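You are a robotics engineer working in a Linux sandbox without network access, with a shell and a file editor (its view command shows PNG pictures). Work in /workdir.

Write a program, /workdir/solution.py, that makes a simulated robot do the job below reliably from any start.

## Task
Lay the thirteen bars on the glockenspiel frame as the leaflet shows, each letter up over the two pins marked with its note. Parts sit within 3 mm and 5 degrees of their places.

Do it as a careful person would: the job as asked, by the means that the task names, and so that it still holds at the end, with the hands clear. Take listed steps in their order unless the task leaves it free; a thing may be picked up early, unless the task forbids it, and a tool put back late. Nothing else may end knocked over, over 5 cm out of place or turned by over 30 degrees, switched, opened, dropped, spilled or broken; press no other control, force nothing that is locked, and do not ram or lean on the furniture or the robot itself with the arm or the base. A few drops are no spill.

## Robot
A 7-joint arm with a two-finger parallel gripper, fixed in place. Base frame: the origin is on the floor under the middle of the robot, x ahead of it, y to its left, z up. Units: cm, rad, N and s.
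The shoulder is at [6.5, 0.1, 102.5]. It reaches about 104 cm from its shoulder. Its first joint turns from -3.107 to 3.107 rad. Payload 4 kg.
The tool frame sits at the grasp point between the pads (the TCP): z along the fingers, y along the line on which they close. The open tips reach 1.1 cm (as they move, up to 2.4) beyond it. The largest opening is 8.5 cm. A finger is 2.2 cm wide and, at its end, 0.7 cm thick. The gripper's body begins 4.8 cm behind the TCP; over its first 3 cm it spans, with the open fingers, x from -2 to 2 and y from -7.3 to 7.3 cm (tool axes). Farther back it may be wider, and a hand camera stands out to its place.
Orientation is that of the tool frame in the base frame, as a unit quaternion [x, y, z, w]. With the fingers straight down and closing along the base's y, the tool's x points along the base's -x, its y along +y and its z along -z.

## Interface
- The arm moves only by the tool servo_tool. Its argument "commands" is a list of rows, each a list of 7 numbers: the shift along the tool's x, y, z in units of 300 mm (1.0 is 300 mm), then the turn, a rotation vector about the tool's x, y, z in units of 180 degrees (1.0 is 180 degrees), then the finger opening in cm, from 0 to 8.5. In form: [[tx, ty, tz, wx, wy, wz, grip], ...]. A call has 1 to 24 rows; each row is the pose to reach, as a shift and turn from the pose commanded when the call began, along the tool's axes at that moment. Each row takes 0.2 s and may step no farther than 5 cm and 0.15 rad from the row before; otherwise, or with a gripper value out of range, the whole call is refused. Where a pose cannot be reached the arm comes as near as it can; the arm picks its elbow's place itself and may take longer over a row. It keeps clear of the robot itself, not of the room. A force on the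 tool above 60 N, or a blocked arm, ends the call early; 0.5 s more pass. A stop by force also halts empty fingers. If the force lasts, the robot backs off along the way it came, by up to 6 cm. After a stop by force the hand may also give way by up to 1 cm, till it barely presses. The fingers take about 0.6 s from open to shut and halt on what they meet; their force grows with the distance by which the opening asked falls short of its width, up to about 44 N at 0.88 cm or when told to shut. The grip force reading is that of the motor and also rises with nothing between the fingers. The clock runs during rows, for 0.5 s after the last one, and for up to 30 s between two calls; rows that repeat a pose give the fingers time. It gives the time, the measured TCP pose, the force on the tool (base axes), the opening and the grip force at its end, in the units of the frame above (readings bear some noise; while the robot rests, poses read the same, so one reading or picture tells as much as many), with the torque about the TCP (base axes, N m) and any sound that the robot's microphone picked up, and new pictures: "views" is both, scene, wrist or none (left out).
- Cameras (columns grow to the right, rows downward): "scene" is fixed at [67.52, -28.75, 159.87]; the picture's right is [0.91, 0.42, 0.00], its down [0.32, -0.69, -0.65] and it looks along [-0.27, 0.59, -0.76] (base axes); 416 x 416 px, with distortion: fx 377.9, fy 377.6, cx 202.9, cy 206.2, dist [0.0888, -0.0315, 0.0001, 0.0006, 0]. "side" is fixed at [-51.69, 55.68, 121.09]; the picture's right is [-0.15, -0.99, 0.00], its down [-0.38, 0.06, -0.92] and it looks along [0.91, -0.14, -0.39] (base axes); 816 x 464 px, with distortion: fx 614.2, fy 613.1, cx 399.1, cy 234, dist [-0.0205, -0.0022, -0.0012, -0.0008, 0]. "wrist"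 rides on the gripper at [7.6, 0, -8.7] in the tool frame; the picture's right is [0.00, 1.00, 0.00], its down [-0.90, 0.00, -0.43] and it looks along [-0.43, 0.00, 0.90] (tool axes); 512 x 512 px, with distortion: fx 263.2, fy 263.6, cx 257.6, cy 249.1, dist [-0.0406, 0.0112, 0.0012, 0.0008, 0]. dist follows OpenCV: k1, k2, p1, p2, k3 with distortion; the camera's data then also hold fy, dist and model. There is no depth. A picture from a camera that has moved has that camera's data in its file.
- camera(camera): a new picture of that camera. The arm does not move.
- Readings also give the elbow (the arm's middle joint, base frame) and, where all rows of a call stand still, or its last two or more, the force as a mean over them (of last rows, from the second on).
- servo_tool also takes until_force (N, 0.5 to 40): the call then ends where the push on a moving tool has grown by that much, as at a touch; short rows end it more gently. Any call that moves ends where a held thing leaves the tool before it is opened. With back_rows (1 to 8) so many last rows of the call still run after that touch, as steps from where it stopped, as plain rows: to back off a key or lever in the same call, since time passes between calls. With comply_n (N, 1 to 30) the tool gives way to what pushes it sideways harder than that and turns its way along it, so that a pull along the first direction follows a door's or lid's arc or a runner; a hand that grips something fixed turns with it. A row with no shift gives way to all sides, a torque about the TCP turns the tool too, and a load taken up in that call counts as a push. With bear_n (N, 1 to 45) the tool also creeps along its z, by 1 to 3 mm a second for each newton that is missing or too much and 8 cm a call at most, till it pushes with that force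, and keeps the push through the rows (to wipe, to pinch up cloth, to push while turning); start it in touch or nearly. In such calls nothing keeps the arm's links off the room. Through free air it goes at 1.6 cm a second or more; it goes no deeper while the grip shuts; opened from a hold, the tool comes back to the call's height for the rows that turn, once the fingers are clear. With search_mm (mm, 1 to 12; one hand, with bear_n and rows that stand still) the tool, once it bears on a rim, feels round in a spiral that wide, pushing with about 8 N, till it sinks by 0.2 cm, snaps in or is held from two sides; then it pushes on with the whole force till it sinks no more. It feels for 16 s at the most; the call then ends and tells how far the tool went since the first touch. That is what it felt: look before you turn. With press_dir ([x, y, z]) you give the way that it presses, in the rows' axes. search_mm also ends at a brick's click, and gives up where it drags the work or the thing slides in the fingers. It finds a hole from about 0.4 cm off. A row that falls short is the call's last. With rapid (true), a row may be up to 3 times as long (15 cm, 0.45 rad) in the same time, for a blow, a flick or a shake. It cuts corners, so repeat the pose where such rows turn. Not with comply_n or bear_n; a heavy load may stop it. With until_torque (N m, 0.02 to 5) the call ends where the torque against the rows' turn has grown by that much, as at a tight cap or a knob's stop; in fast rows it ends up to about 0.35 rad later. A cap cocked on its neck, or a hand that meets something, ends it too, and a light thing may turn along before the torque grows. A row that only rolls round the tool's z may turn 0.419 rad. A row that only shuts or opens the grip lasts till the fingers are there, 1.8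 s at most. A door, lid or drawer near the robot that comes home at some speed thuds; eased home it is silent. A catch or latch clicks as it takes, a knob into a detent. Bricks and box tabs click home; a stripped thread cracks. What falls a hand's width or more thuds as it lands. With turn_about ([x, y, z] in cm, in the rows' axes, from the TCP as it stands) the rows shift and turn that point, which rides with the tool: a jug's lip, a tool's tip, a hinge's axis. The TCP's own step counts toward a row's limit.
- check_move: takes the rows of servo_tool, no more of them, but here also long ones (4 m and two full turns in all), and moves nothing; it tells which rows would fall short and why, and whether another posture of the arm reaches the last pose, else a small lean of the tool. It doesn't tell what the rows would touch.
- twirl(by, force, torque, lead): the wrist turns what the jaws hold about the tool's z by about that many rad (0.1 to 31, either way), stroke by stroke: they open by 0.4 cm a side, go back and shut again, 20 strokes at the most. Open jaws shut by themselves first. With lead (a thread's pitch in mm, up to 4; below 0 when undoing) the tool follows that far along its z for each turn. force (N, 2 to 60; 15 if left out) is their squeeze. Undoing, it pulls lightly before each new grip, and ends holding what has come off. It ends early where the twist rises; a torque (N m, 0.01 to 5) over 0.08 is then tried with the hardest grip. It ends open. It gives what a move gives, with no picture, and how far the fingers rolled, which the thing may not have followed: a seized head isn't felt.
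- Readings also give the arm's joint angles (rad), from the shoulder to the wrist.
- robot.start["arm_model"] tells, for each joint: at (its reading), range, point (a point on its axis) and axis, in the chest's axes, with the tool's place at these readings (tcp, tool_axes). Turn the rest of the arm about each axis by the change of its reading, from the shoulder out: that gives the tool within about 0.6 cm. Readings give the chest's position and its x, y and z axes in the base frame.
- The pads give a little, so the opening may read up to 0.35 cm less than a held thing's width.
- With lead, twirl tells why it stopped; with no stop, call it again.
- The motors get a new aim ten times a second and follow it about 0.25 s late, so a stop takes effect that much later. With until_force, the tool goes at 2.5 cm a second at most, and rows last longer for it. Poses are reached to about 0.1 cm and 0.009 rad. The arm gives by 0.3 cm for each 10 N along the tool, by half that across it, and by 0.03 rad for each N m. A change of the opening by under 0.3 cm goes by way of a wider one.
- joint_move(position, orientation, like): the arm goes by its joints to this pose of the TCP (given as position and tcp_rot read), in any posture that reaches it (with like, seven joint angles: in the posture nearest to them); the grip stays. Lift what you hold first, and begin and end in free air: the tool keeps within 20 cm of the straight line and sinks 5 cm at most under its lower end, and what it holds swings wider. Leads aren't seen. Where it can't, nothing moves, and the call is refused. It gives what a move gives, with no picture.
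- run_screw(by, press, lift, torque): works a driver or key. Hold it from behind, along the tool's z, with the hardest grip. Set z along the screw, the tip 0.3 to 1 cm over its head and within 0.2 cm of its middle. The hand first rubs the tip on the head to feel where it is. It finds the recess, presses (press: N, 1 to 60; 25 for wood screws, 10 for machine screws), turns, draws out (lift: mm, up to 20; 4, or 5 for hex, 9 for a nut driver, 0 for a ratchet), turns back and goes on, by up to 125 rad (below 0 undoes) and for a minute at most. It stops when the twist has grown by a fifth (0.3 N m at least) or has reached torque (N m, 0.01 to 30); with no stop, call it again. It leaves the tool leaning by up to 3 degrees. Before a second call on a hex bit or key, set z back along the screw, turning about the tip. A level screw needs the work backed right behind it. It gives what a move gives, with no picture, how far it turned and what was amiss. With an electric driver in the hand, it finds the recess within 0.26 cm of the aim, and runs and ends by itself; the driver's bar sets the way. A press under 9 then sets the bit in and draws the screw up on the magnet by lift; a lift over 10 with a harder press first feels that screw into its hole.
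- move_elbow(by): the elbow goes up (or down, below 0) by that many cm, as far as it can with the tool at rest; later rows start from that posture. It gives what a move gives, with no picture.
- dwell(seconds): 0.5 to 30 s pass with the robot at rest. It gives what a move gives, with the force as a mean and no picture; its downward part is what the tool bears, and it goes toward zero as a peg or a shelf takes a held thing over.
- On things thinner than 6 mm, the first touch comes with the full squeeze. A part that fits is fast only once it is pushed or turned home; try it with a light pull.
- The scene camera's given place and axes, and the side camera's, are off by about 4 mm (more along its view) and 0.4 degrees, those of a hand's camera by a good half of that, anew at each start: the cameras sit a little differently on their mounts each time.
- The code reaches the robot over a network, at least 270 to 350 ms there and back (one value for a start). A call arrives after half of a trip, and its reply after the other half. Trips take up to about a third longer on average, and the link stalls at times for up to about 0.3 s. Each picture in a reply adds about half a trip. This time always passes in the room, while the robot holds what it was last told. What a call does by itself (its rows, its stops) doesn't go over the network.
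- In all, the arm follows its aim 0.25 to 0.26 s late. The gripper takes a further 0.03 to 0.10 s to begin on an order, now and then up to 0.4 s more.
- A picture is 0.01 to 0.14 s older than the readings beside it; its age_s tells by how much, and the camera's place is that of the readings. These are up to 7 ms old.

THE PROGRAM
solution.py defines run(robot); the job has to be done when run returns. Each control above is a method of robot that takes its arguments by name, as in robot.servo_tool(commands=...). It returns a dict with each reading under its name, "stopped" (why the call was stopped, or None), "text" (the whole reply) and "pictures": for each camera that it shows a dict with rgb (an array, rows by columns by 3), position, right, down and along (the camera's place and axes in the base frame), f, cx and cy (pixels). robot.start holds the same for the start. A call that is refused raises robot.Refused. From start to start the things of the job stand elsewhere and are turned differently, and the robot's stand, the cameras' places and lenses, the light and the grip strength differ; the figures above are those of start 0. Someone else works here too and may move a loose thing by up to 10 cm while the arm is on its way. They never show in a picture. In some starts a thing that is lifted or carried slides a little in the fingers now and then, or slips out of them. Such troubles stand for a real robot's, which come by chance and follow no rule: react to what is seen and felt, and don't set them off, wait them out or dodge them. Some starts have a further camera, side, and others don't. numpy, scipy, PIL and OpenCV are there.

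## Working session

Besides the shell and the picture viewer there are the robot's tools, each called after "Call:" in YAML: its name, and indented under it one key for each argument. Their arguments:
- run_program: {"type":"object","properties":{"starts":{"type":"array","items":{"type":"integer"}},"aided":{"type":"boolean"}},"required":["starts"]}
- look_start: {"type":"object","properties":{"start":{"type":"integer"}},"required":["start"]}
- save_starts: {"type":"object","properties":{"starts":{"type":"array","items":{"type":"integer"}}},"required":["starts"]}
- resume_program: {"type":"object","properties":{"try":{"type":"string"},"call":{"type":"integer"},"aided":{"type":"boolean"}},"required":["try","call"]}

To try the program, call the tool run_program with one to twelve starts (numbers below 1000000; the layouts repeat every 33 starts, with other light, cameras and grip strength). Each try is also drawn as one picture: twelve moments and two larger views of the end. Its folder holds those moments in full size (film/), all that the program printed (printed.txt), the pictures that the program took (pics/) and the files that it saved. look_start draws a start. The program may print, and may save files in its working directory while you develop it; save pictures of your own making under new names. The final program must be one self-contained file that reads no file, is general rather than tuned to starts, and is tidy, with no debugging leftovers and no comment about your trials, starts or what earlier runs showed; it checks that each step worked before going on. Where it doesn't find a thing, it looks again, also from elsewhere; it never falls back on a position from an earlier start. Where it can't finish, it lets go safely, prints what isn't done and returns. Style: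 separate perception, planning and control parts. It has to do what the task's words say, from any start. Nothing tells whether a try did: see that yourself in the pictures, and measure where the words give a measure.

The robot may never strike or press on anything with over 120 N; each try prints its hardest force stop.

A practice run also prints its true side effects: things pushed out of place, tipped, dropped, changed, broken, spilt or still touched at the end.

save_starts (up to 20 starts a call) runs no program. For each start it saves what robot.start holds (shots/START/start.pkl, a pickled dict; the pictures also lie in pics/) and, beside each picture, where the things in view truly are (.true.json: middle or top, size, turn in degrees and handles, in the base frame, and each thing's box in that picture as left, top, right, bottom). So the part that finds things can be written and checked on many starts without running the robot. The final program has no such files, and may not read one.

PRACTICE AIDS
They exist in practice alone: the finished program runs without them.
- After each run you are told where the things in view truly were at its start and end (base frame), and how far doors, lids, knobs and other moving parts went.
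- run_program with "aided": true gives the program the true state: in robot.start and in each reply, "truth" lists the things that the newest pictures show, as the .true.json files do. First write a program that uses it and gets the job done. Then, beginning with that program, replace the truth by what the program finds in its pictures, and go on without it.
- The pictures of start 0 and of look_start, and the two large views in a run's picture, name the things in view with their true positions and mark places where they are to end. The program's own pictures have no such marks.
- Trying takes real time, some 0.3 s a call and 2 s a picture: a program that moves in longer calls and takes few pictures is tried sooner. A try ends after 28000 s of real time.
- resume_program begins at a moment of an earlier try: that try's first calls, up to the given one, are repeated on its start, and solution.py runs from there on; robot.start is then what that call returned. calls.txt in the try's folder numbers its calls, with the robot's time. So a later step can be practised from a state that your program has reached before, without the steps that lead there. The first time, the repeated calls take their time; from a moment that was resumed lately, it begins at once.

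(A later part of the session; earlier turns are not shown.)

View /workdir/dev/a.png

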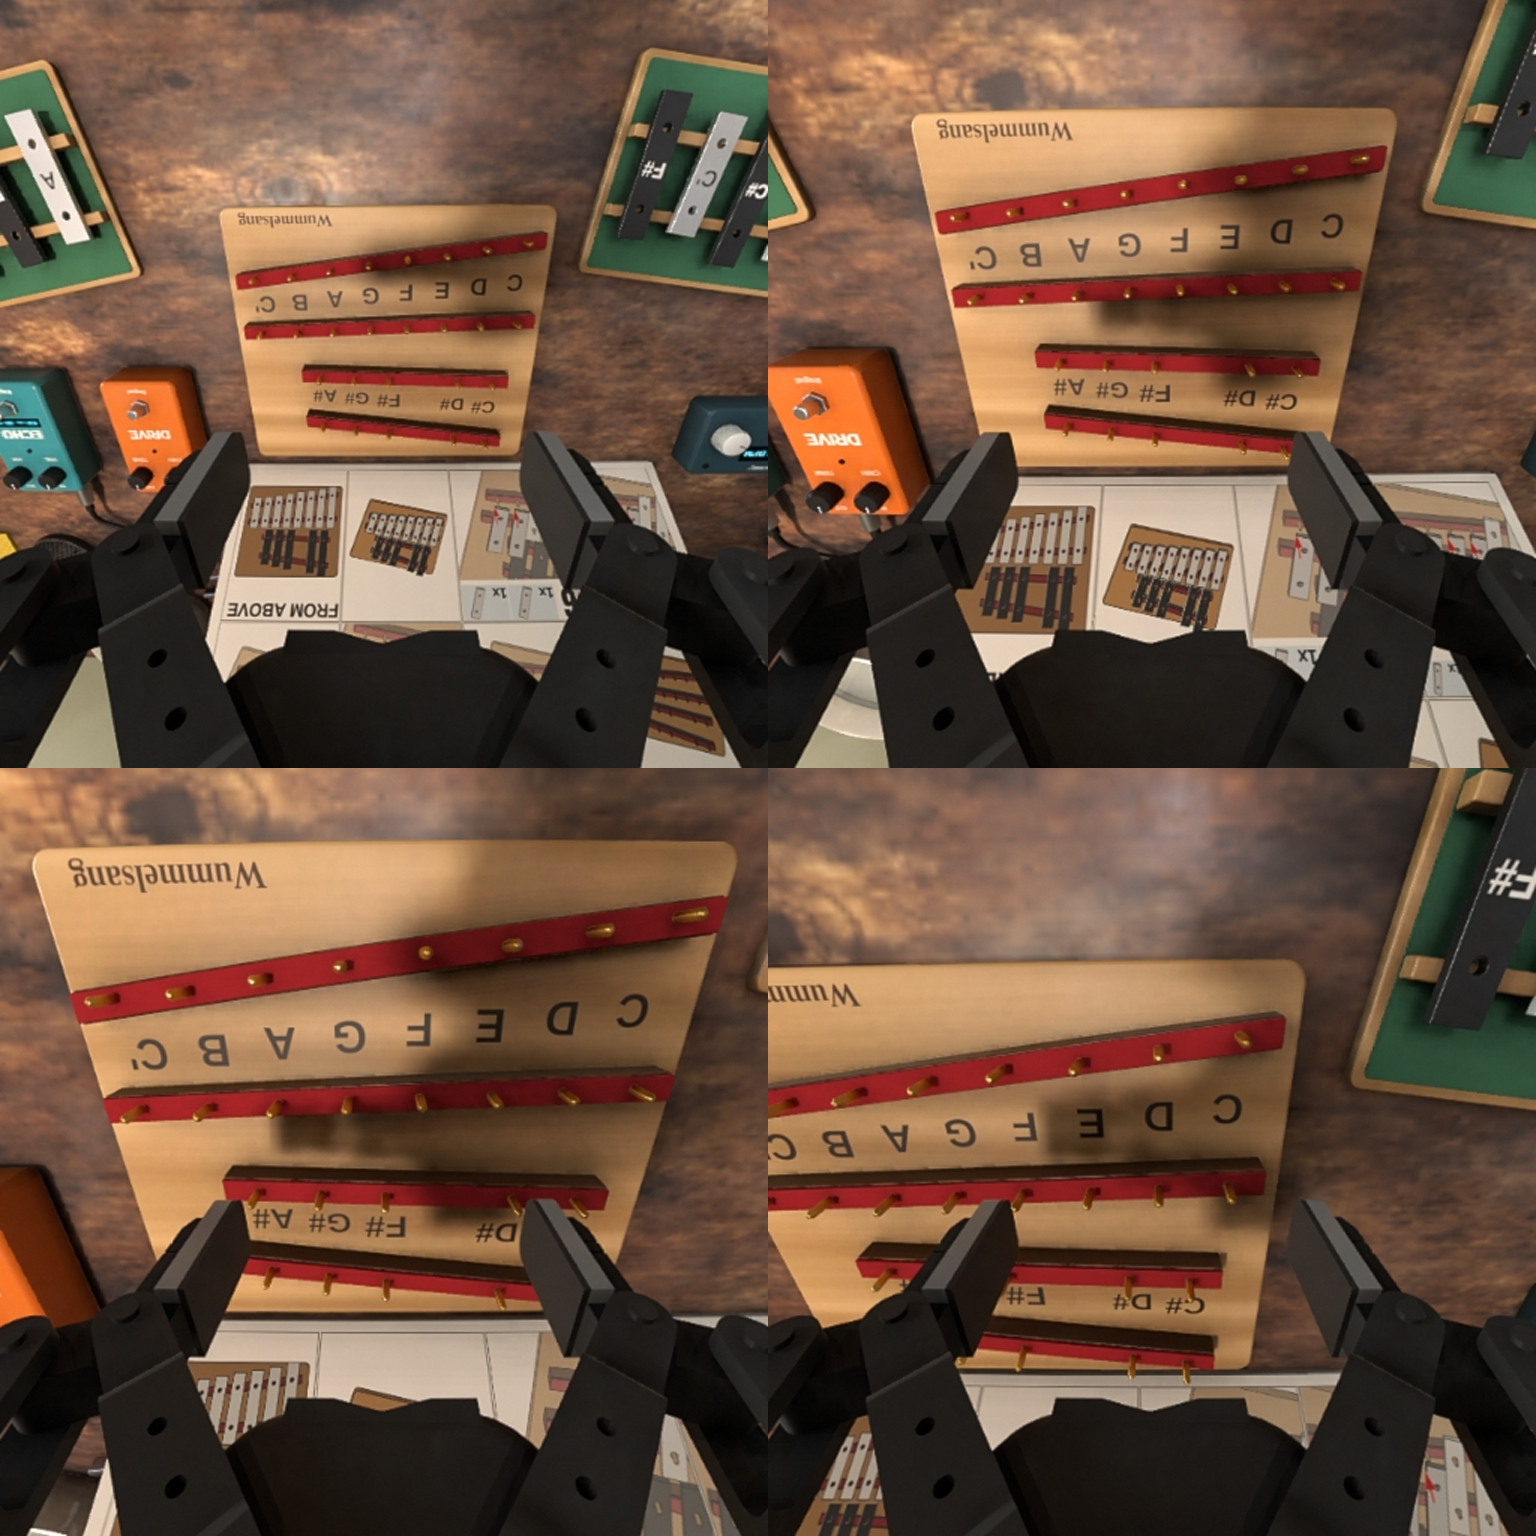

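View /workdir/dev/c.png

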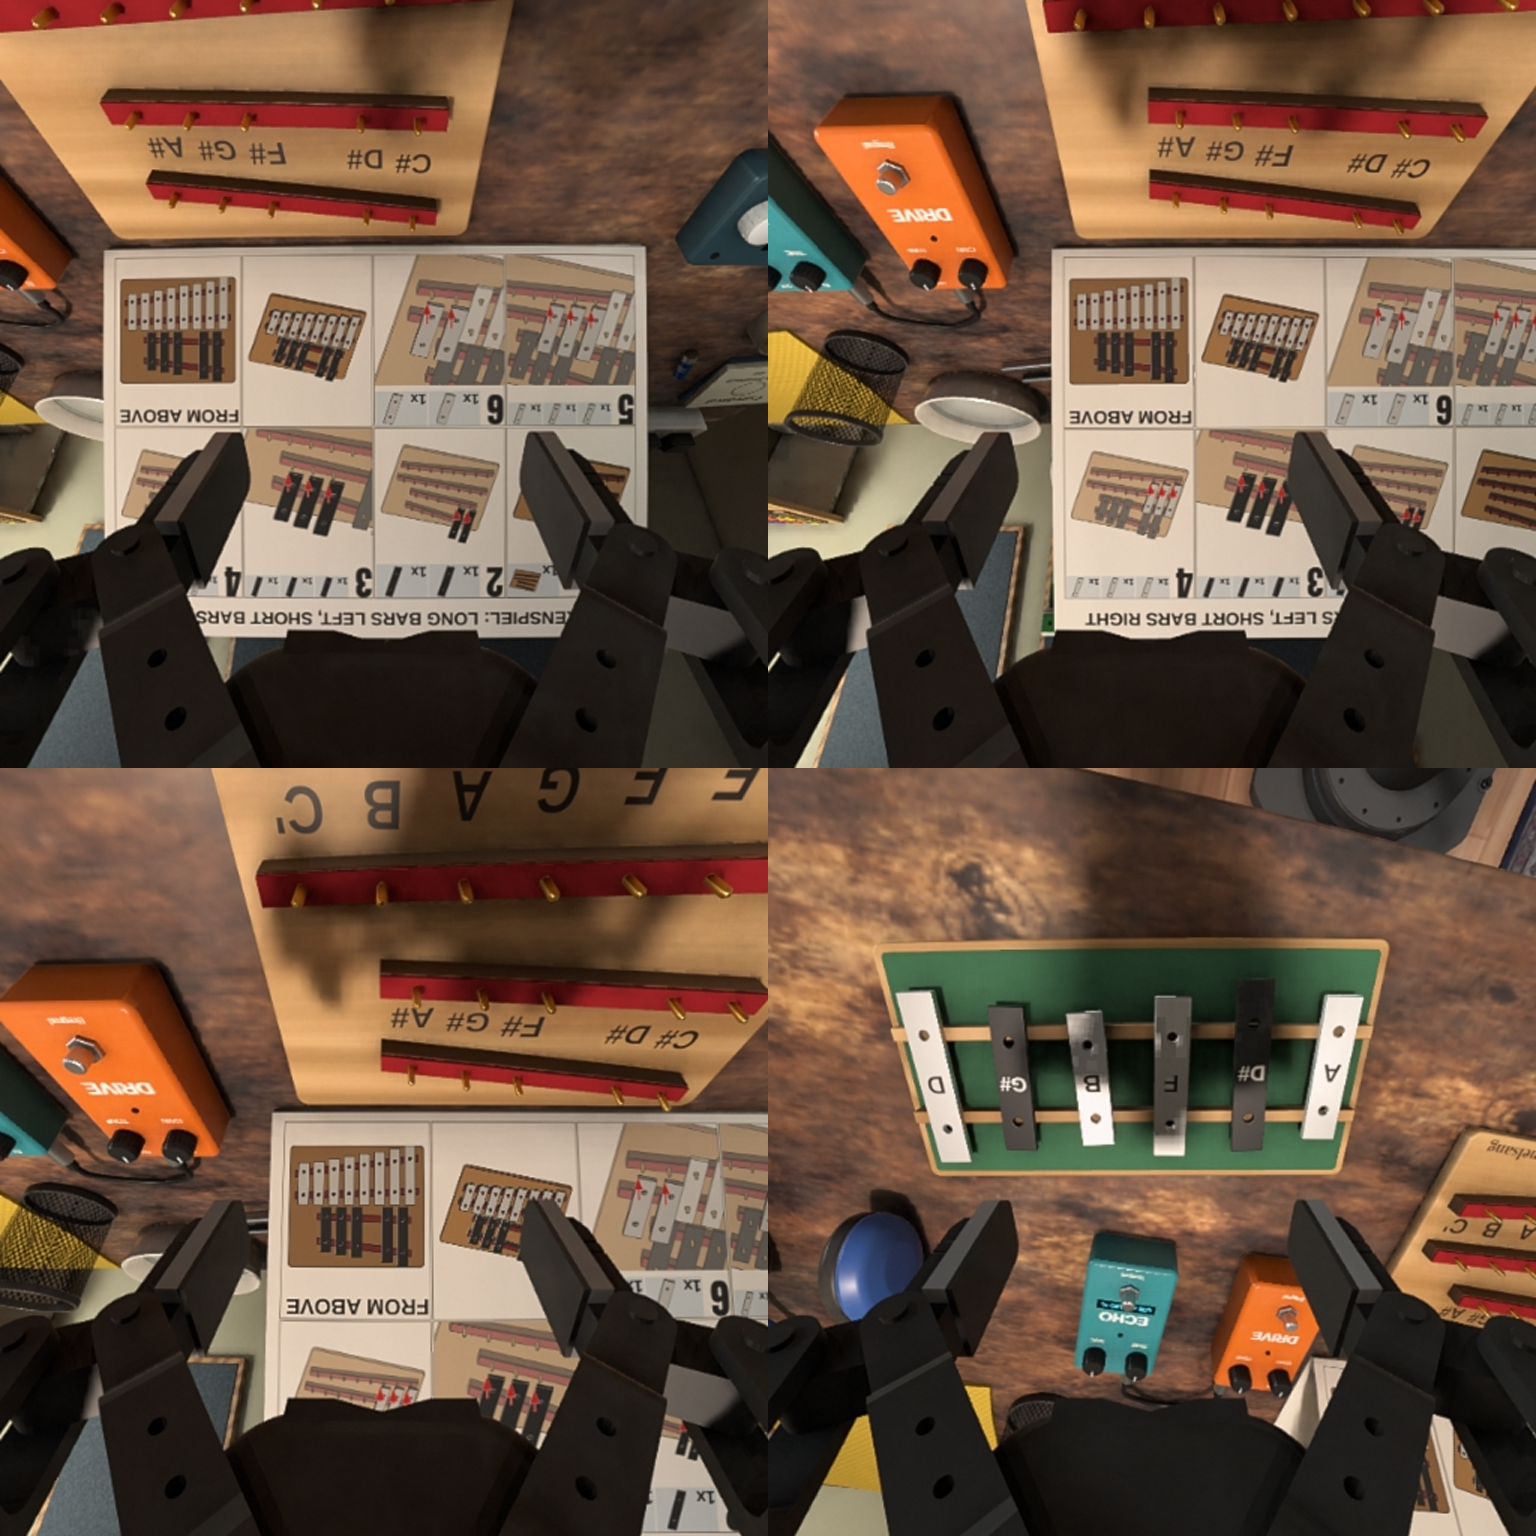

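View /workdir/dev/d.png

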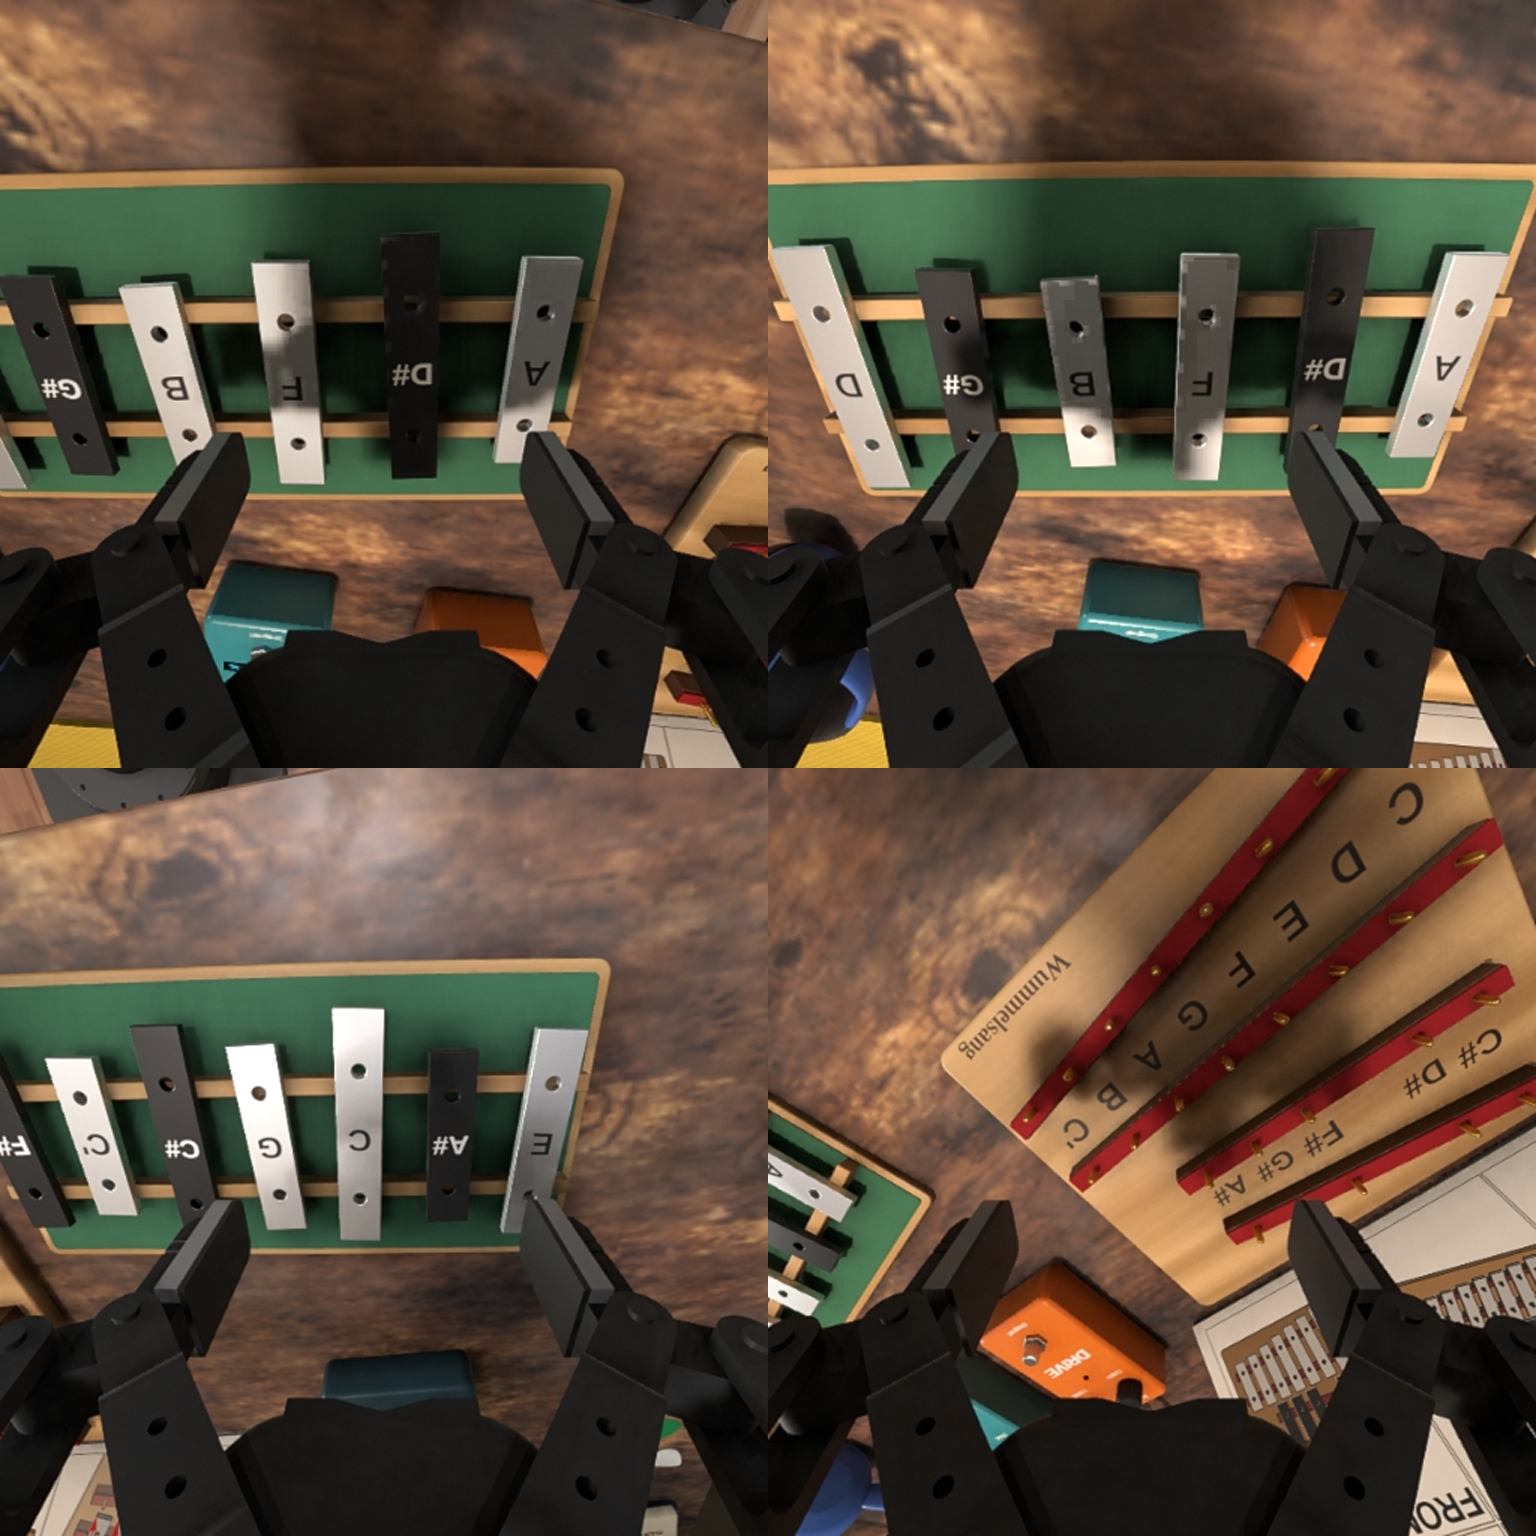

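```bash
cd /workdir; cat > dev/geo.py <<'E'
import numpy as np, cv2, pickle
from scipy.spatial.transform import Rotation as Rot
class Cam:
    def __init__(s,p,corr=None):
        s.rgb=p['rgb']; s.pos=np.array(p['position'],float)
        R=np.array([p['right'],p['down'],p['along']],float).T
        U,_,V=np.linalg.svd(R); s.R=U@V
        s.pos0,s.R0=s.pos.copy(),s.R.copy()
        s.K=np.array([[p['f'],0,p['cx']],[0,p.get('fy',p['f']),p['cy']],[0,0,1]]); s.d=np.array(p['dist'],float)
        if corr is not None: s.correct(corr)
    def correct(s,c):
        s.pos=s.pos0+s.R0@c[:3]; s.R=s.R0@Rot.from_rotvec(c[3:]).as_matrix()
    def proj(s,P):
        Q=(np.asarray(P,float)-s.pos)@s.R
        x,y=Q[...,0]/Q[...,2],Q[...,1]/Q[...,2]
        k1,k2,p1,p2,k3=s.d; r=x*x+y*y; f=1+r*(k1+r*(k2+r*k3))
        return np.stack([s.K[0,0]*(x*f+2*p1*x*y+p2*(r+2*x*x))+s.K[0,2], s.K[1,1]*(y*f+p1*(r+2*y*y)+2*p2*x*y)+s.K[1,2]],-1)
    def back(s,uv,z):
        n=cv2.undistortPoints(np.asarray(uv,float).reshape(-1,1,2),s.K,s.d).reshape(-1,2)
        d=np.c_[n,np.ones(len(n))]@s.R.T
        return s.pos+d*((z-s.pos[2])/d[:,2])[:,None]
    def rect(s,o,yaw,z,ur,vr,ppc):
        u=np.arange(ur[0],ur[1],1/ppc); v=np.arange(vr[1],vr[0],-1/ppc)
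        U,V=np.meshgrid(u,v); c,n=np.cos(yaw),np.sin(yaw)
        P=np.stack([o[0]+c*U-n*V,o[1]+n*U+c*V,np.full_like(U,z)],-1)
        m=s.proj(P).astype(np.float32)
        return cv2.remap(s.rgb,m[...,0],m[...,1],cv2.INTER_CUBIC)
def save(n,rgb): cv2.imwrite('/workdir/dev/'+n,np.ascontiguousarray(rgb[...,::-1]))
def grid(im,ur,vr,ppc,step=1):
    im=im.copy()
    for u in np.arange(np.ceil(ur[0]),ur[1],step):
        x=int(round((u-ur[0])*ppc)); im[::6,x:x+1]=(0,255,255); cv2.putText(im,'%g'%u,(x+2,12),0,0.4,(0,255,255))
    for v in np.arange(np.ceil(vr[0]),vr[1],step):
        y=int(round((vr[1]-v)*ppc)); im[y:y+1,::6]=(0,255,255); cv2.putText(im,'%g'%v,(2,y-2),0,0.4,(0,255,255))
    return im
E
python3 -c "
import sys; sys.path.insert(0,'dev')
from geo import *
L=pickle.load(open('runs/004_start5/log.pkl','rb'))
c=Cam(L[2]['pictures']['wrist']); print(c.pos)
ur,vr=(-14,14),(-12.5,12.5)
save('a.png',grid(c.rect((42.426,42.426),-np.pi/4,78.7,ur,vr,50),ur,vr,50))
"
```

```text
[36.88 36.99 93.87]
```

View /workdir/dev/a.png

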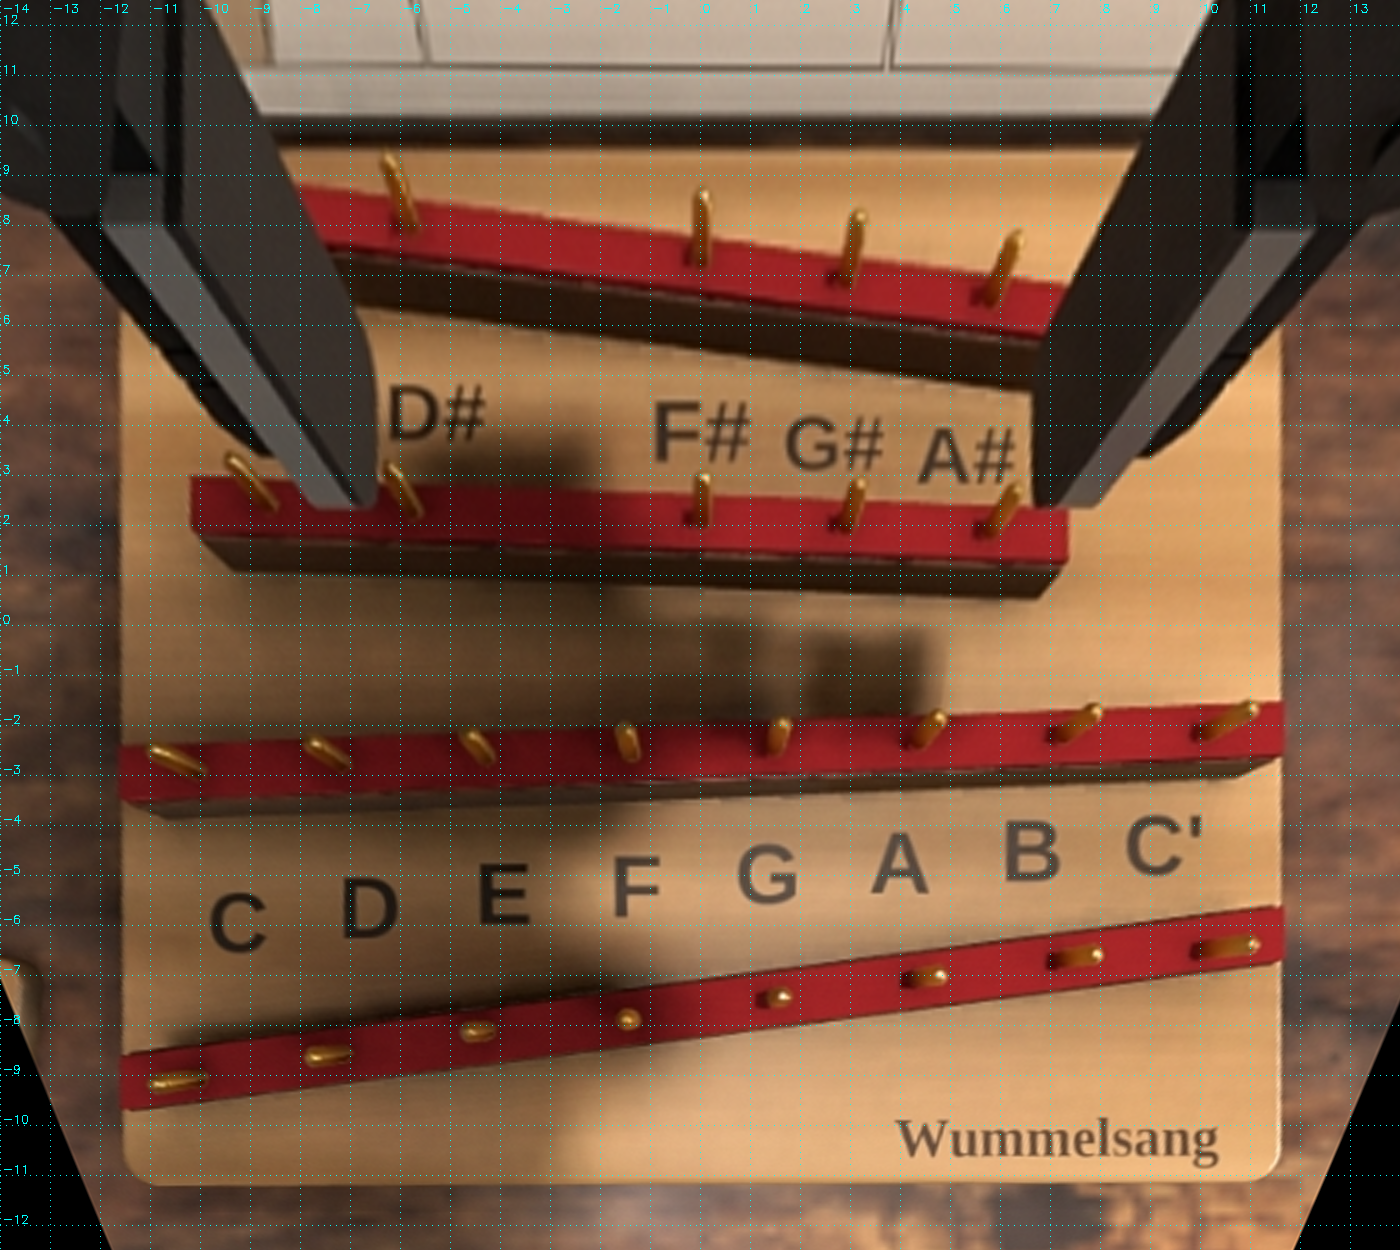

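```bash
cd /workdir; cat > dev/explore_base.py <<'E'
import numpy as np, pickle
from scipy.spatial.transform import Rotation as Rot

def tool_rot(yaw, pitch=0.0, roll=0.0):
    """yaw: heading of the tool's x (camera side)."""
    c,s=np.cos(yaw),np.sin(yaw)
    R=np.array([[c,s,0],[s,-c,0],[0,0,-1.0]])
    return R@Rot.from_rotvec([0,pitch,0]).as_matrix()@Rot.from_rotvec([roll,0,0]).as_matrix()

class Arm:
    def __init__(s,robot):
        s.r=robot; s.grip=8.5; s.log=[]; s.note(robot.start)
    def note(s,o,tag=''):
        s.last=o; s.p=np.array(o['position'],float); s.R=Rot.from_quat(o['tcp_rot']).as_matrix()
        d=dict(o); d['tag']=tag; s.log.append(d)
    def move(s,p,R=None,grip=None,views='none',step=4.0,hold=0,tag='',wstep=0.13,**kw):
        p=np.array(p,float); R=s.R if R is None else R
        if grip is not None: s.grip=grip
        d=s.R.T@(p-s.p); w=Rot.from_matrix(s.R.T@R).as_rotvec()
        n=int(max(1,np.ceil(np.linalg.norm(d)/step),np.ceil(np.linalg.norm(w)/wstep)))
        if n+hold>24:
            s.move(s.p+(p-s.p)/2,s.R@Rot.from_rotvec(w/2).as_matrix(),step=step)
            return s.move(p,R,None,views,step,hold,tag,**kw)
        rows=[[*(d*k/n/30),*(w*k/n/np.pi),s.grip] for k in range(1,n+1)]
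        rows+= [rows[-1]]*hold
        out=s.r.servo_tool(commands=[[float(v) for v in r] for r in rows],views=views,**kw)
        s.note(out,tag)
        print(len(s.log)-1,tag,np.round(p,2),'err',np.round(s.p-p,2),np.round(Rot.from_matrix(s.R@R.T).as_rotvec(),3),'gap',out['finger_gap'],out['gripper_force'],'F',out['force'],out['stopped'],out['clock'],'q',out['joint angles'])
        if np.linalg.norm(s.p-p)>1 and not kw: s.save(); raise RuntimeError(out['text'])
        return out
    def turn_to(s,p,yaw):
        y0=np.arctan2(s.R[1,0],s.R[0,0])%(2*np.pi)
        s.move((s.p+p)/2,tool_rot((y0+yaw)/2)); s.move(p,tool_rot(yaw))
    def save(s):
        pickle.dump(s.log,open('log.pkl','wb'))
E
cat dev/explore_base.py > solution.py; cat >> solution.py <<'E'

def run(robot):
    a=Arm(robot)
    T=robot.start['truth']
    F=np.array([t for t in T if 'frame' in t['name']][0]['centre'])*[1,1,0]; ex=np.array([1,-1,0])/2**.5; ey=np.array([1,1,0])/2**.5
    y=np.pi/4
    def at(u,v,z): return F+u*ex+v*ey+[0,0,z]
    a.turn_to(at(0,-12,104),y)
    V=dict(views='wrist',hold=2)
    a.move(at(0,-12,104),tool_rot(y),**V,tag='high')
    a.move(at(0,-5,94),tool_rot(y),**V,tag='f')
    a.move(at(0,-5,87),tool_rot(y),**V,tag='f')
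    a.move(at(-6,-5,84),tool_rot(y),**V,tag='f')
    a.move(at(6,-5,84),tool_rot(y),**V,tag='f')
    a.move(at(4,2,84),tool_rot(y),**V,tag='f')
    a.move(at(-5,2,84),tool_rot(y),**V,tag='f')
    a.move(at(-5,-3,87),tool_rot(y+1.2),**V,tag='f')
    a.move(at(5,-3,87),tool_rot(y-1.2),**V,tag='f')
    a.move(at(0,-3,87),tool_rot(y,0.45),**V,tag='f')
    a.move(at(0,-5,87),tool_rot(y,0.2,0.4),**V,tag='f')
    a.move(at(0,-5,87),tool_rot(y,0.2,-0.4),**V,tag='f')
    a.move(at(0,-10,90),tool_rot(y),**V,tag='f')
    bar=[t for t in T if 'bar' in t['name'] and t['size'][1]==10.9][0]
    by=np.radians(bar['yaw']+90); B=np.array(bar['centre'])*[1,1,0]
    a.move(B+[0,0,90],tool_rot(by),**V,tag='r')
    a.move(B+[0,0,84],tool_rot(by),grip=3.2,views='wrist',hold=4,tag='r')
    a.move(B+[0,0,82],tool_rot(by),**V,tag='r')
    for k in range(3): a.move(B+[0,0,82],tool_rot(by),hold=1,tag='fix')
    a.move(B+[0,0,80.1],tool_rot(by),**V,step=1,tag='r')
    a.move(a.p,None,grip=1.4,views='wrist',hold=3,tag='grip')
    print(a.last['text'])
    a.move(B+[0,0,84],tool_rot(by),**V,step=2,tag='held')
    print([t for t in a.last['truth'] if t.get('size',[0,0])[1]==10.9])
    a.move(at(-8.6,5.4,84),tool_rot(y),**V,tag='held')
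    print([t for t in a.last['truth'] if t.get('size',[0,0])[1]==10.9])
    P=at(-8.6,5.4,82.8)
    a.move(P,tool_rot(y),**V,tag='held')
    for d in (0.03,0.03,0.03,0.03,-0.03,-0.03,-0.03,-0.1,0.1):
        p0=a.p.copy()
        a.note(robot.servo_tool(commands=[[d/30,0,0,0,0,0,a.grip]],views='none'))
        print('small',d,np.round(a.R.T@(a.p-p0),3))
    for d in (0.03,0.03,0.03,0.03,-0.03,-0.03,-0.03,-0.1,0.1):
        p0=a.p.copy()
        a.note(robot.servo_tool(commands=[[0,d/30,0,0,0,0,a.grip]],views='none'))
        print('small',d,np.round(a.R.T@(a.p-p0),3))
    for k in range(3):
        a.note(robot.dwell(seconds=1)); print(a.p,a.last['tcp_rot'],a.last['mean force'])
    a.move(at(-8.6,5.4,84),tool_rot(y))
    a.move(B+[0,0,84],tool_rot(by),**V,tag='held')
    a.move(B+[0,0,79.5],tool_rot(by),until_force=3,step=0.5,tag='touch')
    print(a.last['text'])
    a.move(a.p,None,grip=3.2,hold=3)
    a.move(B+[0,0,86],tool_rot(by),**V,tag='r')
    a.save()
E
```

```text
(no output)
```

Call:
run_program:
  starts: [5]
  aided: true

```text
start 5: the program ran to its end; ended at 93 s after 52 calls; force stops 0; side effects: none; picture: runs/005_start5/film.png
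truly, at the start (base frame, cm): natural note bar middle [9.5, 58.5, 77.9], turned -54.0 degrees; sharp note bar middle [14.7, 52.4, 77.9], turned -53.0 degrees; natural note bar middle [69.8, 2.9, 77.9], turned -34.0 degrees; sharp note bar middle [54.0, 13.1, 77.9], turned -32.0 degrees; natural note bar middle [4.8, 65.1, 77.9], turned -54.0 degrees; natural note bar middle [58.2, 10.9, 77.9], turned -35.0 degrees; sharp note bar middle [19.5, 45.9, 77.9], turned -51.0 degrees; natural note bar middle [12.2, 55.6, 77.9], turned -50.0 degrees; sharp note bar middle [65.9, 5.6, 77.9], turned -37.0 degrees; natural note bar middle [50.1, 15.7, 77.9], turned -35.0 degrees; sharp note bar middle [7.3, 61.9, 77.9], turned -51.0 degrees; natural note bar middle [62.1, 8.2, 77.9], turned -32.0 degrees; natural note bar middle [17.0, 49.0, 77.9], turned -54.0 degrees; drive pedal footswitch middle [60.7, 30.3, 80.6], slid to -0.0 (shut 0.0, open 0.2); glockenspiel frame middle [42.4, 42.4, 77.9], turned -45.0 degrees; drive gain knob middle [64.6, 36.6, 80.3], turned to 135.0 degrees (shut 0.0, open 270.0)
truly, at the end (base frame, cm): natural note bar middle [9.5, 58.5, 77.9], turned -54.0 degrees; sharp note bar middle [14.8, 52.4, 77.9], turned -53.0 degrees; natural note bar middle [69.8, 2.9, 77.9], turned -34.0 degrees; sharp note bar middle [54.0, 13.1, 77.9], turned -32.0 degrees; natural note bar middle [4.8, 65.1, 77.9], turned -54.0 degrees; natural note bar middle [58.2, 10.9, 77.9], turned -35.0 degrees; sharp note bar middle [19.5, 45.9, 77.9], turned -51.0 degrees; natural note bar middle [12.2, 55.6, 77.9], turned -50.0 degrees; sharp note bar middle [65.9, 5.6, 77.9], turned -37.0 degrees; natural note bar middle [50.1, 15.7, 77.9], turned -35.0 degrees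; sharp note bar middle [7.3, 61.9, 77.9], turned -51.0 degrees; natural note bar middle [62.1, 8.2, 77.9], turned -32.0 degrees; natural note bar middle [17.0, 49.0, 77.9], turned -54.0 degrees; bar rest middle [12.2, 55.6, 76.8], turned -52.0 degrees; tempo dial middle [26.1, 70.4, 79.5], turned to 67.5 degrees (shut 0.0, open 270.0); metronome switch middle [21.7, 73.3, 79.2], turned to -12.0 degrees (shut -12.0, open 12.0)
truly, parts that move: drive pedal footswitch slides from 0 (shut) to 2 (open) mm: -0 at the start, -0 to -0 on the way, -0 at the end; drive gain knob turns from 0 (shut) to 270 (open) degrees: 135 at the start, 135 to 135 on the way, 135 at the end; tempo dial turns from 0 (shut) to 270 (open) degrees: 67.5 at the start, 67.5 to 67.5 on the way, 67.5 at the end; metronome switch turns from -12 (shut) to 12 (open) degrees: -12 at the start, -12 to -12 on the way, -12 at the end
}]
26 held [40.14 52.3  82.8 ] err [-0.04 -0.02 -0.02] [0.002 0.005 0.003] gap 1.97 13.1 F [-0.6, -0.7, -0.5] None 57.8 q [0.974, 0.942, -0.031, 1.072, 0.023, 1.127, -0.213]
small 0.03 [-0.   -0.   -0.01]
small 0.03 [0. 0. 0.]
small 0.03 [ 0.092 -0.036 -0.1  ]
small 0.03 [ 0.007  0.007 -0.01 ]
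small -0.03 [0. 0. 0.]
small -0.03 [0. 0. 0.]
small -0.03 [-0.085  0.028 -0.   ]
small -0.1 [-0.127 -0.029  0.04 ]
small 0.1 [ 0.149 -0.02   0.07 ]
small 0.03 [ 0.035  0.134 -0.051]
small 0.03 [ 0.    -0.028  0.01 ]
small 0.03 [-0.   -0.   -0.01]
small 0.03 [-0.043  0.099 -0.03 ]
small -0.03 [ 0.007  0.021 -0.01 ]
small -0.03 [-0.063 -0.106  0.031]
small -0.03 [ 0.085 -0.042  0.01 ]
small -0.1 [-0.035 -0.078  0.   ]
small 0.1 [ 0.035  0.106 -0.091]
[40.16 52.29 82.9 ] [0.923, 0.384, -0.002, -0.002] [-0.02, 0.02, -0.42]
[40.16 52.29 82.9 ] [0.923, 0.384, -0.002, -0.002] [0.04, -0.27, -0.43]
[40.16 52.29 82.9 ] [0.923, 0.384, -0.002, -0.002] [-0.12, -0.27, -0.12]
48  [40.14 52.3  84.  ] err [-0.05 -0.07 -0.08] [-0.003 -0.003  0.003] gap 1.97 12.4 F [-0.1, 0.5, -0.7] None 83.3 q [0.981, 0.929, -0.028, 1.061, 0.028, 1.152, -0.22]
49 held [14.7 52.4 84. ] err [-0.15  0.11  0.21] [-0.001  0.002 -0.   ] gap 1.97 12.8 F [0.5, -0.1, -0.6] None 86.0 q [1.407, 0.728, 0.0, 1.484, -0.003, 0.93, -0.757]
50 touch [14.7 52.4 79.5] err [0.1  0.02 0.63] [-0.001  0.002 -0.   ] gap 1.97 12.2 F [-0.4, -0.7, 0.2] stopped in row 10: the force on the tool changed by as much as was asked; the commanded pose now lies on the row's line, as far along as the tool got 89.0 q [1.4, 0.787, 0.0, 1.518, -0.002, 0.836, -0.754]
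clock: 89.0
position: [14.8, 52.42, 80.13]
tcp_rot: [0.948, 0.317, -0.001, 0.0]
force: [-0.4, -0.7, 0.2]
wrist_torque: [-0.02, -0.02, 0.01]
finger_gap: 1.97
gripper_force: 12.2
joint angles: [1.4, 0.787, 0.0, 1.518, -0.002, 0.836, -0.754]
elbow: [11.51, 29.25, 132.27]
joints allow a turn about the tool's z of: [2.967, -4.538]
chest position: [-0.02, -0.01, 102.48]
chest axes: [[1.0, 0.0, 0.0], [0.0, 1.0, 0.0], [0.0, 0.0, 1.0]]
stopped in row 10: the force on the tool changed by as much as was asked; the commanded pose now lies on the row's line, as far along as the tool got
51  [14.8  52.42 80.13] err [0.01 0.01 0.  ] [0. 0. 0.] gap 3.21 0.0 F [-0.3, -0.1, 0.0] None 90.9 q [1.4, 0.787, 0.0, 1.517, -0.002, 0.836, -0.754]
52 r [14.7 52.4 86. ] err [-0.18 -0.12  0.08] [-0.001  0.002 -0.   ] gap 3.21 0.1 F [0.5, 0.1, 0.1] None 92.5 q [1.405, 0.696, -0.003, 1.473, 0.0, 0.97, -0.761]
```

```bash
cd /workdir; cut -c1-210 runs/005_start5/printed.txt | head -44
cat >> dev/geo.py <<'E'
def mosaic(ims,n,s=1.0):
    ims=[cv2.resize(i,None,fx=s,fy=s,interpolation=cv2.INTER_CUBIC) for i in ims]
    while len(ims)%n: ims.append(np.zeros_like(ims[0]))
    return np.vstack([np.hstack(ims[k:k+n]) for k in range(0,len(ims),n)])
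E
python3 -c "
import sys; sys.path.insert(0,'dev')
from geo import *
L=pickle.load(open('runs/005_start5/log.pkl','rb'))
save('a.png',mosaic([L[i]['pictures']['wrist']['rgb'] for i in (3,4,5,16,17,22,23,24,26)],3))
"
```

```text
1  [ 40.32  30.83 103.19] err [ 0.06  0.05 -0.02] [-0.001 -0.002 -0.001] gap 8.52 0.0 F [-0.5, 0.6, 0.6] None 2.7 q [0.675, 0.384, -0.084, 1.424, 0.035, 1.333, 1.201]
2  [ 33.91  33.91 104.  ] err [-0.11 -0.07  0.05] [0.002 0.001 0.   ] gap 8.52 0.0 F [-1.0, 0.2, 0.3] None 5.6 q [0.967, 0.318, 0.124, 1.494, -0.042, 1.332, -0.054]
3 high [ 33.91  33.91 104.  ] err [-0.04  0.05 -0.03] [ 0.003 -0.001  0.003] gap 8.52 0.1 F [-0.1, -0.5, 0.1] None 7.0 q [0.967, 0.321, 0.122, 1.492, -0.042, 1.33, -0.052]
4 f [38.86 38.86 94.  ] err [ 0.07 -0.04 -0.08] [ 0.001  0.003 -0.006] gap 8.52 0.1 F [-0.4, 0.6, 0.1] None 9.2 q [0.93, 0.56, 0.11, 1.445, -0.066, 1.14, -0.03]
5 f [38.86 38.86 87.  ] err [-0.02  0.01  0.2 ] [-0.006  0.004  0.003] gap 8.52 0.0 F [0.6, -0.1, 0.3] None 10.9 q [0.927, 0.644, 0.096, 1.538, -0.068, 0.97, -0.023]
6 f [34.62 43.11 84.  ] err [ 0.06 -0.06 -0.13] [ 0.002 -0.004  0.   ] gap 8.52 0.1 F [0.0, 0.1, -0.5] None 12.8 q [1.059, 0.703, 0.126, 1.55, -0.103, 0.894, -0.112]
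7 f [43.11 34.62 84.  ] err [ 0.09  0.05 -0.03] [ 0.002 -0.004  0.   ] gap 8.52 0.1 F [-0.1, 0.0, -0.4] None 14.8 q [0.817, 0.684, 0.112, 1.585, -0.091, 0.874, 0.113]
8 f [46.64 40.99 84.  ] err [-0.04 -0.11 -0.05] [-0.002 -0.001  0.002] gap 8.52 0.1 F [1.0, 0.7, 1.2] None 16.6 q [0.846, 0.819, 0.112, 1.297, -0.093, 1.031, 0.065]
9 f [40.28 47.35 84.  ] err [ 0.02 -0.14  0.05] [-0.     0.006 -0.006] gap 8.52 0.0 F [-0.4, -0.2, -0.3] None 18.6 q [0.993, 0.836, 0.108, 1.26, -0.098, 1.054, -0.091]
10 f [36.74 43.81 87.  ] err [-0.04  0.15  0.07] [-0.003 -0.005  0.004] gap 8.52 0.0 F [-0.2, 0.5, -0.1] None 21.9 q [0.838, 0.712, -0.216, 1.431, 0.173, 1.018, 0.895]
11 f [43.81 36.74 87.  ] err [-0.05  0.08 -0.09] [ 0.006 -0.001 -0.   ] gap 8.52 0.2 F [-0.5, -0.2, 1.1] None 27.2 q [1.018, 0.7, 0.424, 1.491, -0.321, 1.016, -0.929]
12 f [40.28 40.28 87.  ] err [0.03 0.01 0.  ] [ 0.001 -0.003 -0.004] gap 8.52 0.1 F [0.4, 0.2, -0.4] None 30.5 q [0.962, 0.494, 0.094, 1.979, 0.012, 0.22, -0.117]
13 f [38.86 38.86 87.  ] err [ 0.07 -0.14  0.01] [-0.004  0.004  0.002] gap 8.52 0.0 F [0.9, -0.1, 0.1] None 32.7 q [0.33, 0.646, -0.424, 1.749, -0.276, 0.674, 0.372]
14 f [38.86 38.86 87.  ] err [-0.04  0.09 -0.02] [-0.     0.005  0.004] gap 8.52 0.0 F [-0.1, 0.1, 0.1] None 35.5 q [1.318, 0.642, 0.29, 1.695, 0.374, 0.798, -0.597]
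15 f [35.33 35.33 90.  ] err [-0.02  0.09 -0.04] [ 0.001 -0.002 -0.006] gap 8.52 0.0 F [0.2, 0.2, -1.6] None 37.7 q [0.881, 0.506, 0.005, 1.688, -0.003, 0.946, -0.094]
16 r [14.7 52.4 90. ] err [-0.01  0.01 -0.02] [-0.001 -0.003 -0.   ] gap 8.52 0.0 F [0.1, -0.3, 0.9] None 40.4 q [1.408, 0.651, 0.005, 1.417, 0.0, 1.073, -0.759]
17 r [14.7 52.4 84. ] err [ 0.12 -0.08  0.  ] [-0.     0.006 -0.   ] gap 3.15 0.0 F [0.2, 0.4, 0.2] None 42.6 q [1.396, 0.728, -0.003, 1.489, -0.005, 0.925, -0.75]
18 r [14.7 52.4 82. ] err [-0.11  0.04  0.06] [ 0.003 -0.003 -0.   ] gap 3.15 0.0 F [0.0, -0.5, 0.2] None 44.2 q [1.408, 0.756, 0.002, 1.508, 0.002, 0.876, -0.763]
19 fix [14.7 52.4 82. ] err [-0.01 -0.03 -0.03] [ 0.003 -0.003 -0.   ] gap 3.15 0.1 F [-0.3, 0.3, 0.0] None 45.6 q [1.407, 0.757, 0.002, 1.51, 0.002, 0.873, -0.761]
20 fix [14.7 52.4 82. ] err [-0.02 -0.07 -0.04] [-0.006 -0.    -0.   ] gap 3.15 0.2 F [-0.1, -0.5, -0.4] None 46.8 q [1.405, 0.761, 0.002, 1.499, 0.002, 0.887, -0.759]
21 fix [14.7 52.4 82. ] err [-0.03  0.07  0.04] [0.001 0.003 0.002] gap 3.15 0.1 F [-0.2, 0.3, -0.2] None 48.1 q [1.401, 0.757, -0.002, 1.504, -0.002, 0.878, -0.756]
22 r [14.7 52.4 80.1] err [0.06 0.02 0.04] [0.001 0.003 0.002] gap 3.15 0.1 F [-0.2, 0.0, -0.9] None 49.7 q [1.4, 0.787, -0.003, 1.518, -0.002, 0.836, -0.754]
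23 grip [14.76 52.42 80.14] err [0.   0.01 0.  ] [0. 0. 0.] gap 1.97 12.9 F [-0.6, 0.2, 0.1] None 51.7 q [1.4, 0.787, -0.002, 1.517, 0.0, 0.836, -0.754]
clock: 51.7
position: [14.76, 52.43, 80.14]
tcp_rot: [0.948, 0.318, -0.001, -0.001]
force: [-0.6, 0.2, 0.1]
mean force: [-0.15, 0.28, 0.26]
wrist_torque: [0.01, -0.01, -0.02]
finger_gap: 1.97
gripper_force: 12.9
joint angles: [1.4, 0.787, -0.002, 1.517, 0.0, 0.836, -0.754]
elbow: [11.53, 29.28, 132.13]
joints allow a turn about the tool's z of: [2.967, -4.538]
chest position: [-0.02, -0.01, 102.48]
chest axes: [[1.0, 0.0, 0.0], [0.0, 1.0, 0.0], [0.0, 0.0, 1.0]]
24 held [14.7 52.4 84. ] err [ 0.05 -0.12  0.02] [-0.001 -0.004  0.002] gap 1.97 12.5 F [0.2, -0.3, 0.1] None 53.4 q [1.421, 0.724, 0.026, 1.494, -0.016, 0.923, -0.745]
[{'name': 'sharp note bar', 'centre': [14.7, 52.2, 81.8], 'size': [2.0, 10.9, 0.5], 'yaw': -53.0, 'tilt': 0, 'foot_top_z': [81.6, 82.1]}]
25 held [40.14 52.3  84.  ] err [-0.07  0.06 -0.13] [-0.    -0.004 -0.006] gap 1.97 12.6 F [0.6, -0.3, -0.2] None 56.2 q [0.983, 0.93, -0.024, 1.061, 0.024, 1.148, -0.229]
[{'name': 'sharp note bar', 'centre': [40.0, 52.3, 81.7], 'size': [2.0, 10.9, 0.5], 'yaw': -45.0, 'tilt': 0, 'foot_top_z': [81.4, 81.9]}]
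26 held [40.14 52.3  82.8 ] err [-0.04 -0.02 -0.02] [0.002 0.005 0.003] gap 1.97 13.1 F [-0.6, -0.7, -0.5] None 57.8 q [0.974, 0.942, -0.031, 1.072, 0.023, 1.127, -0.213]
small 0.03 [-0.   -0.   -0.01]
small 0.03 [0. 0. 0.]
small 0.03 [ 0.092 -0.036 -0.1  ]
```

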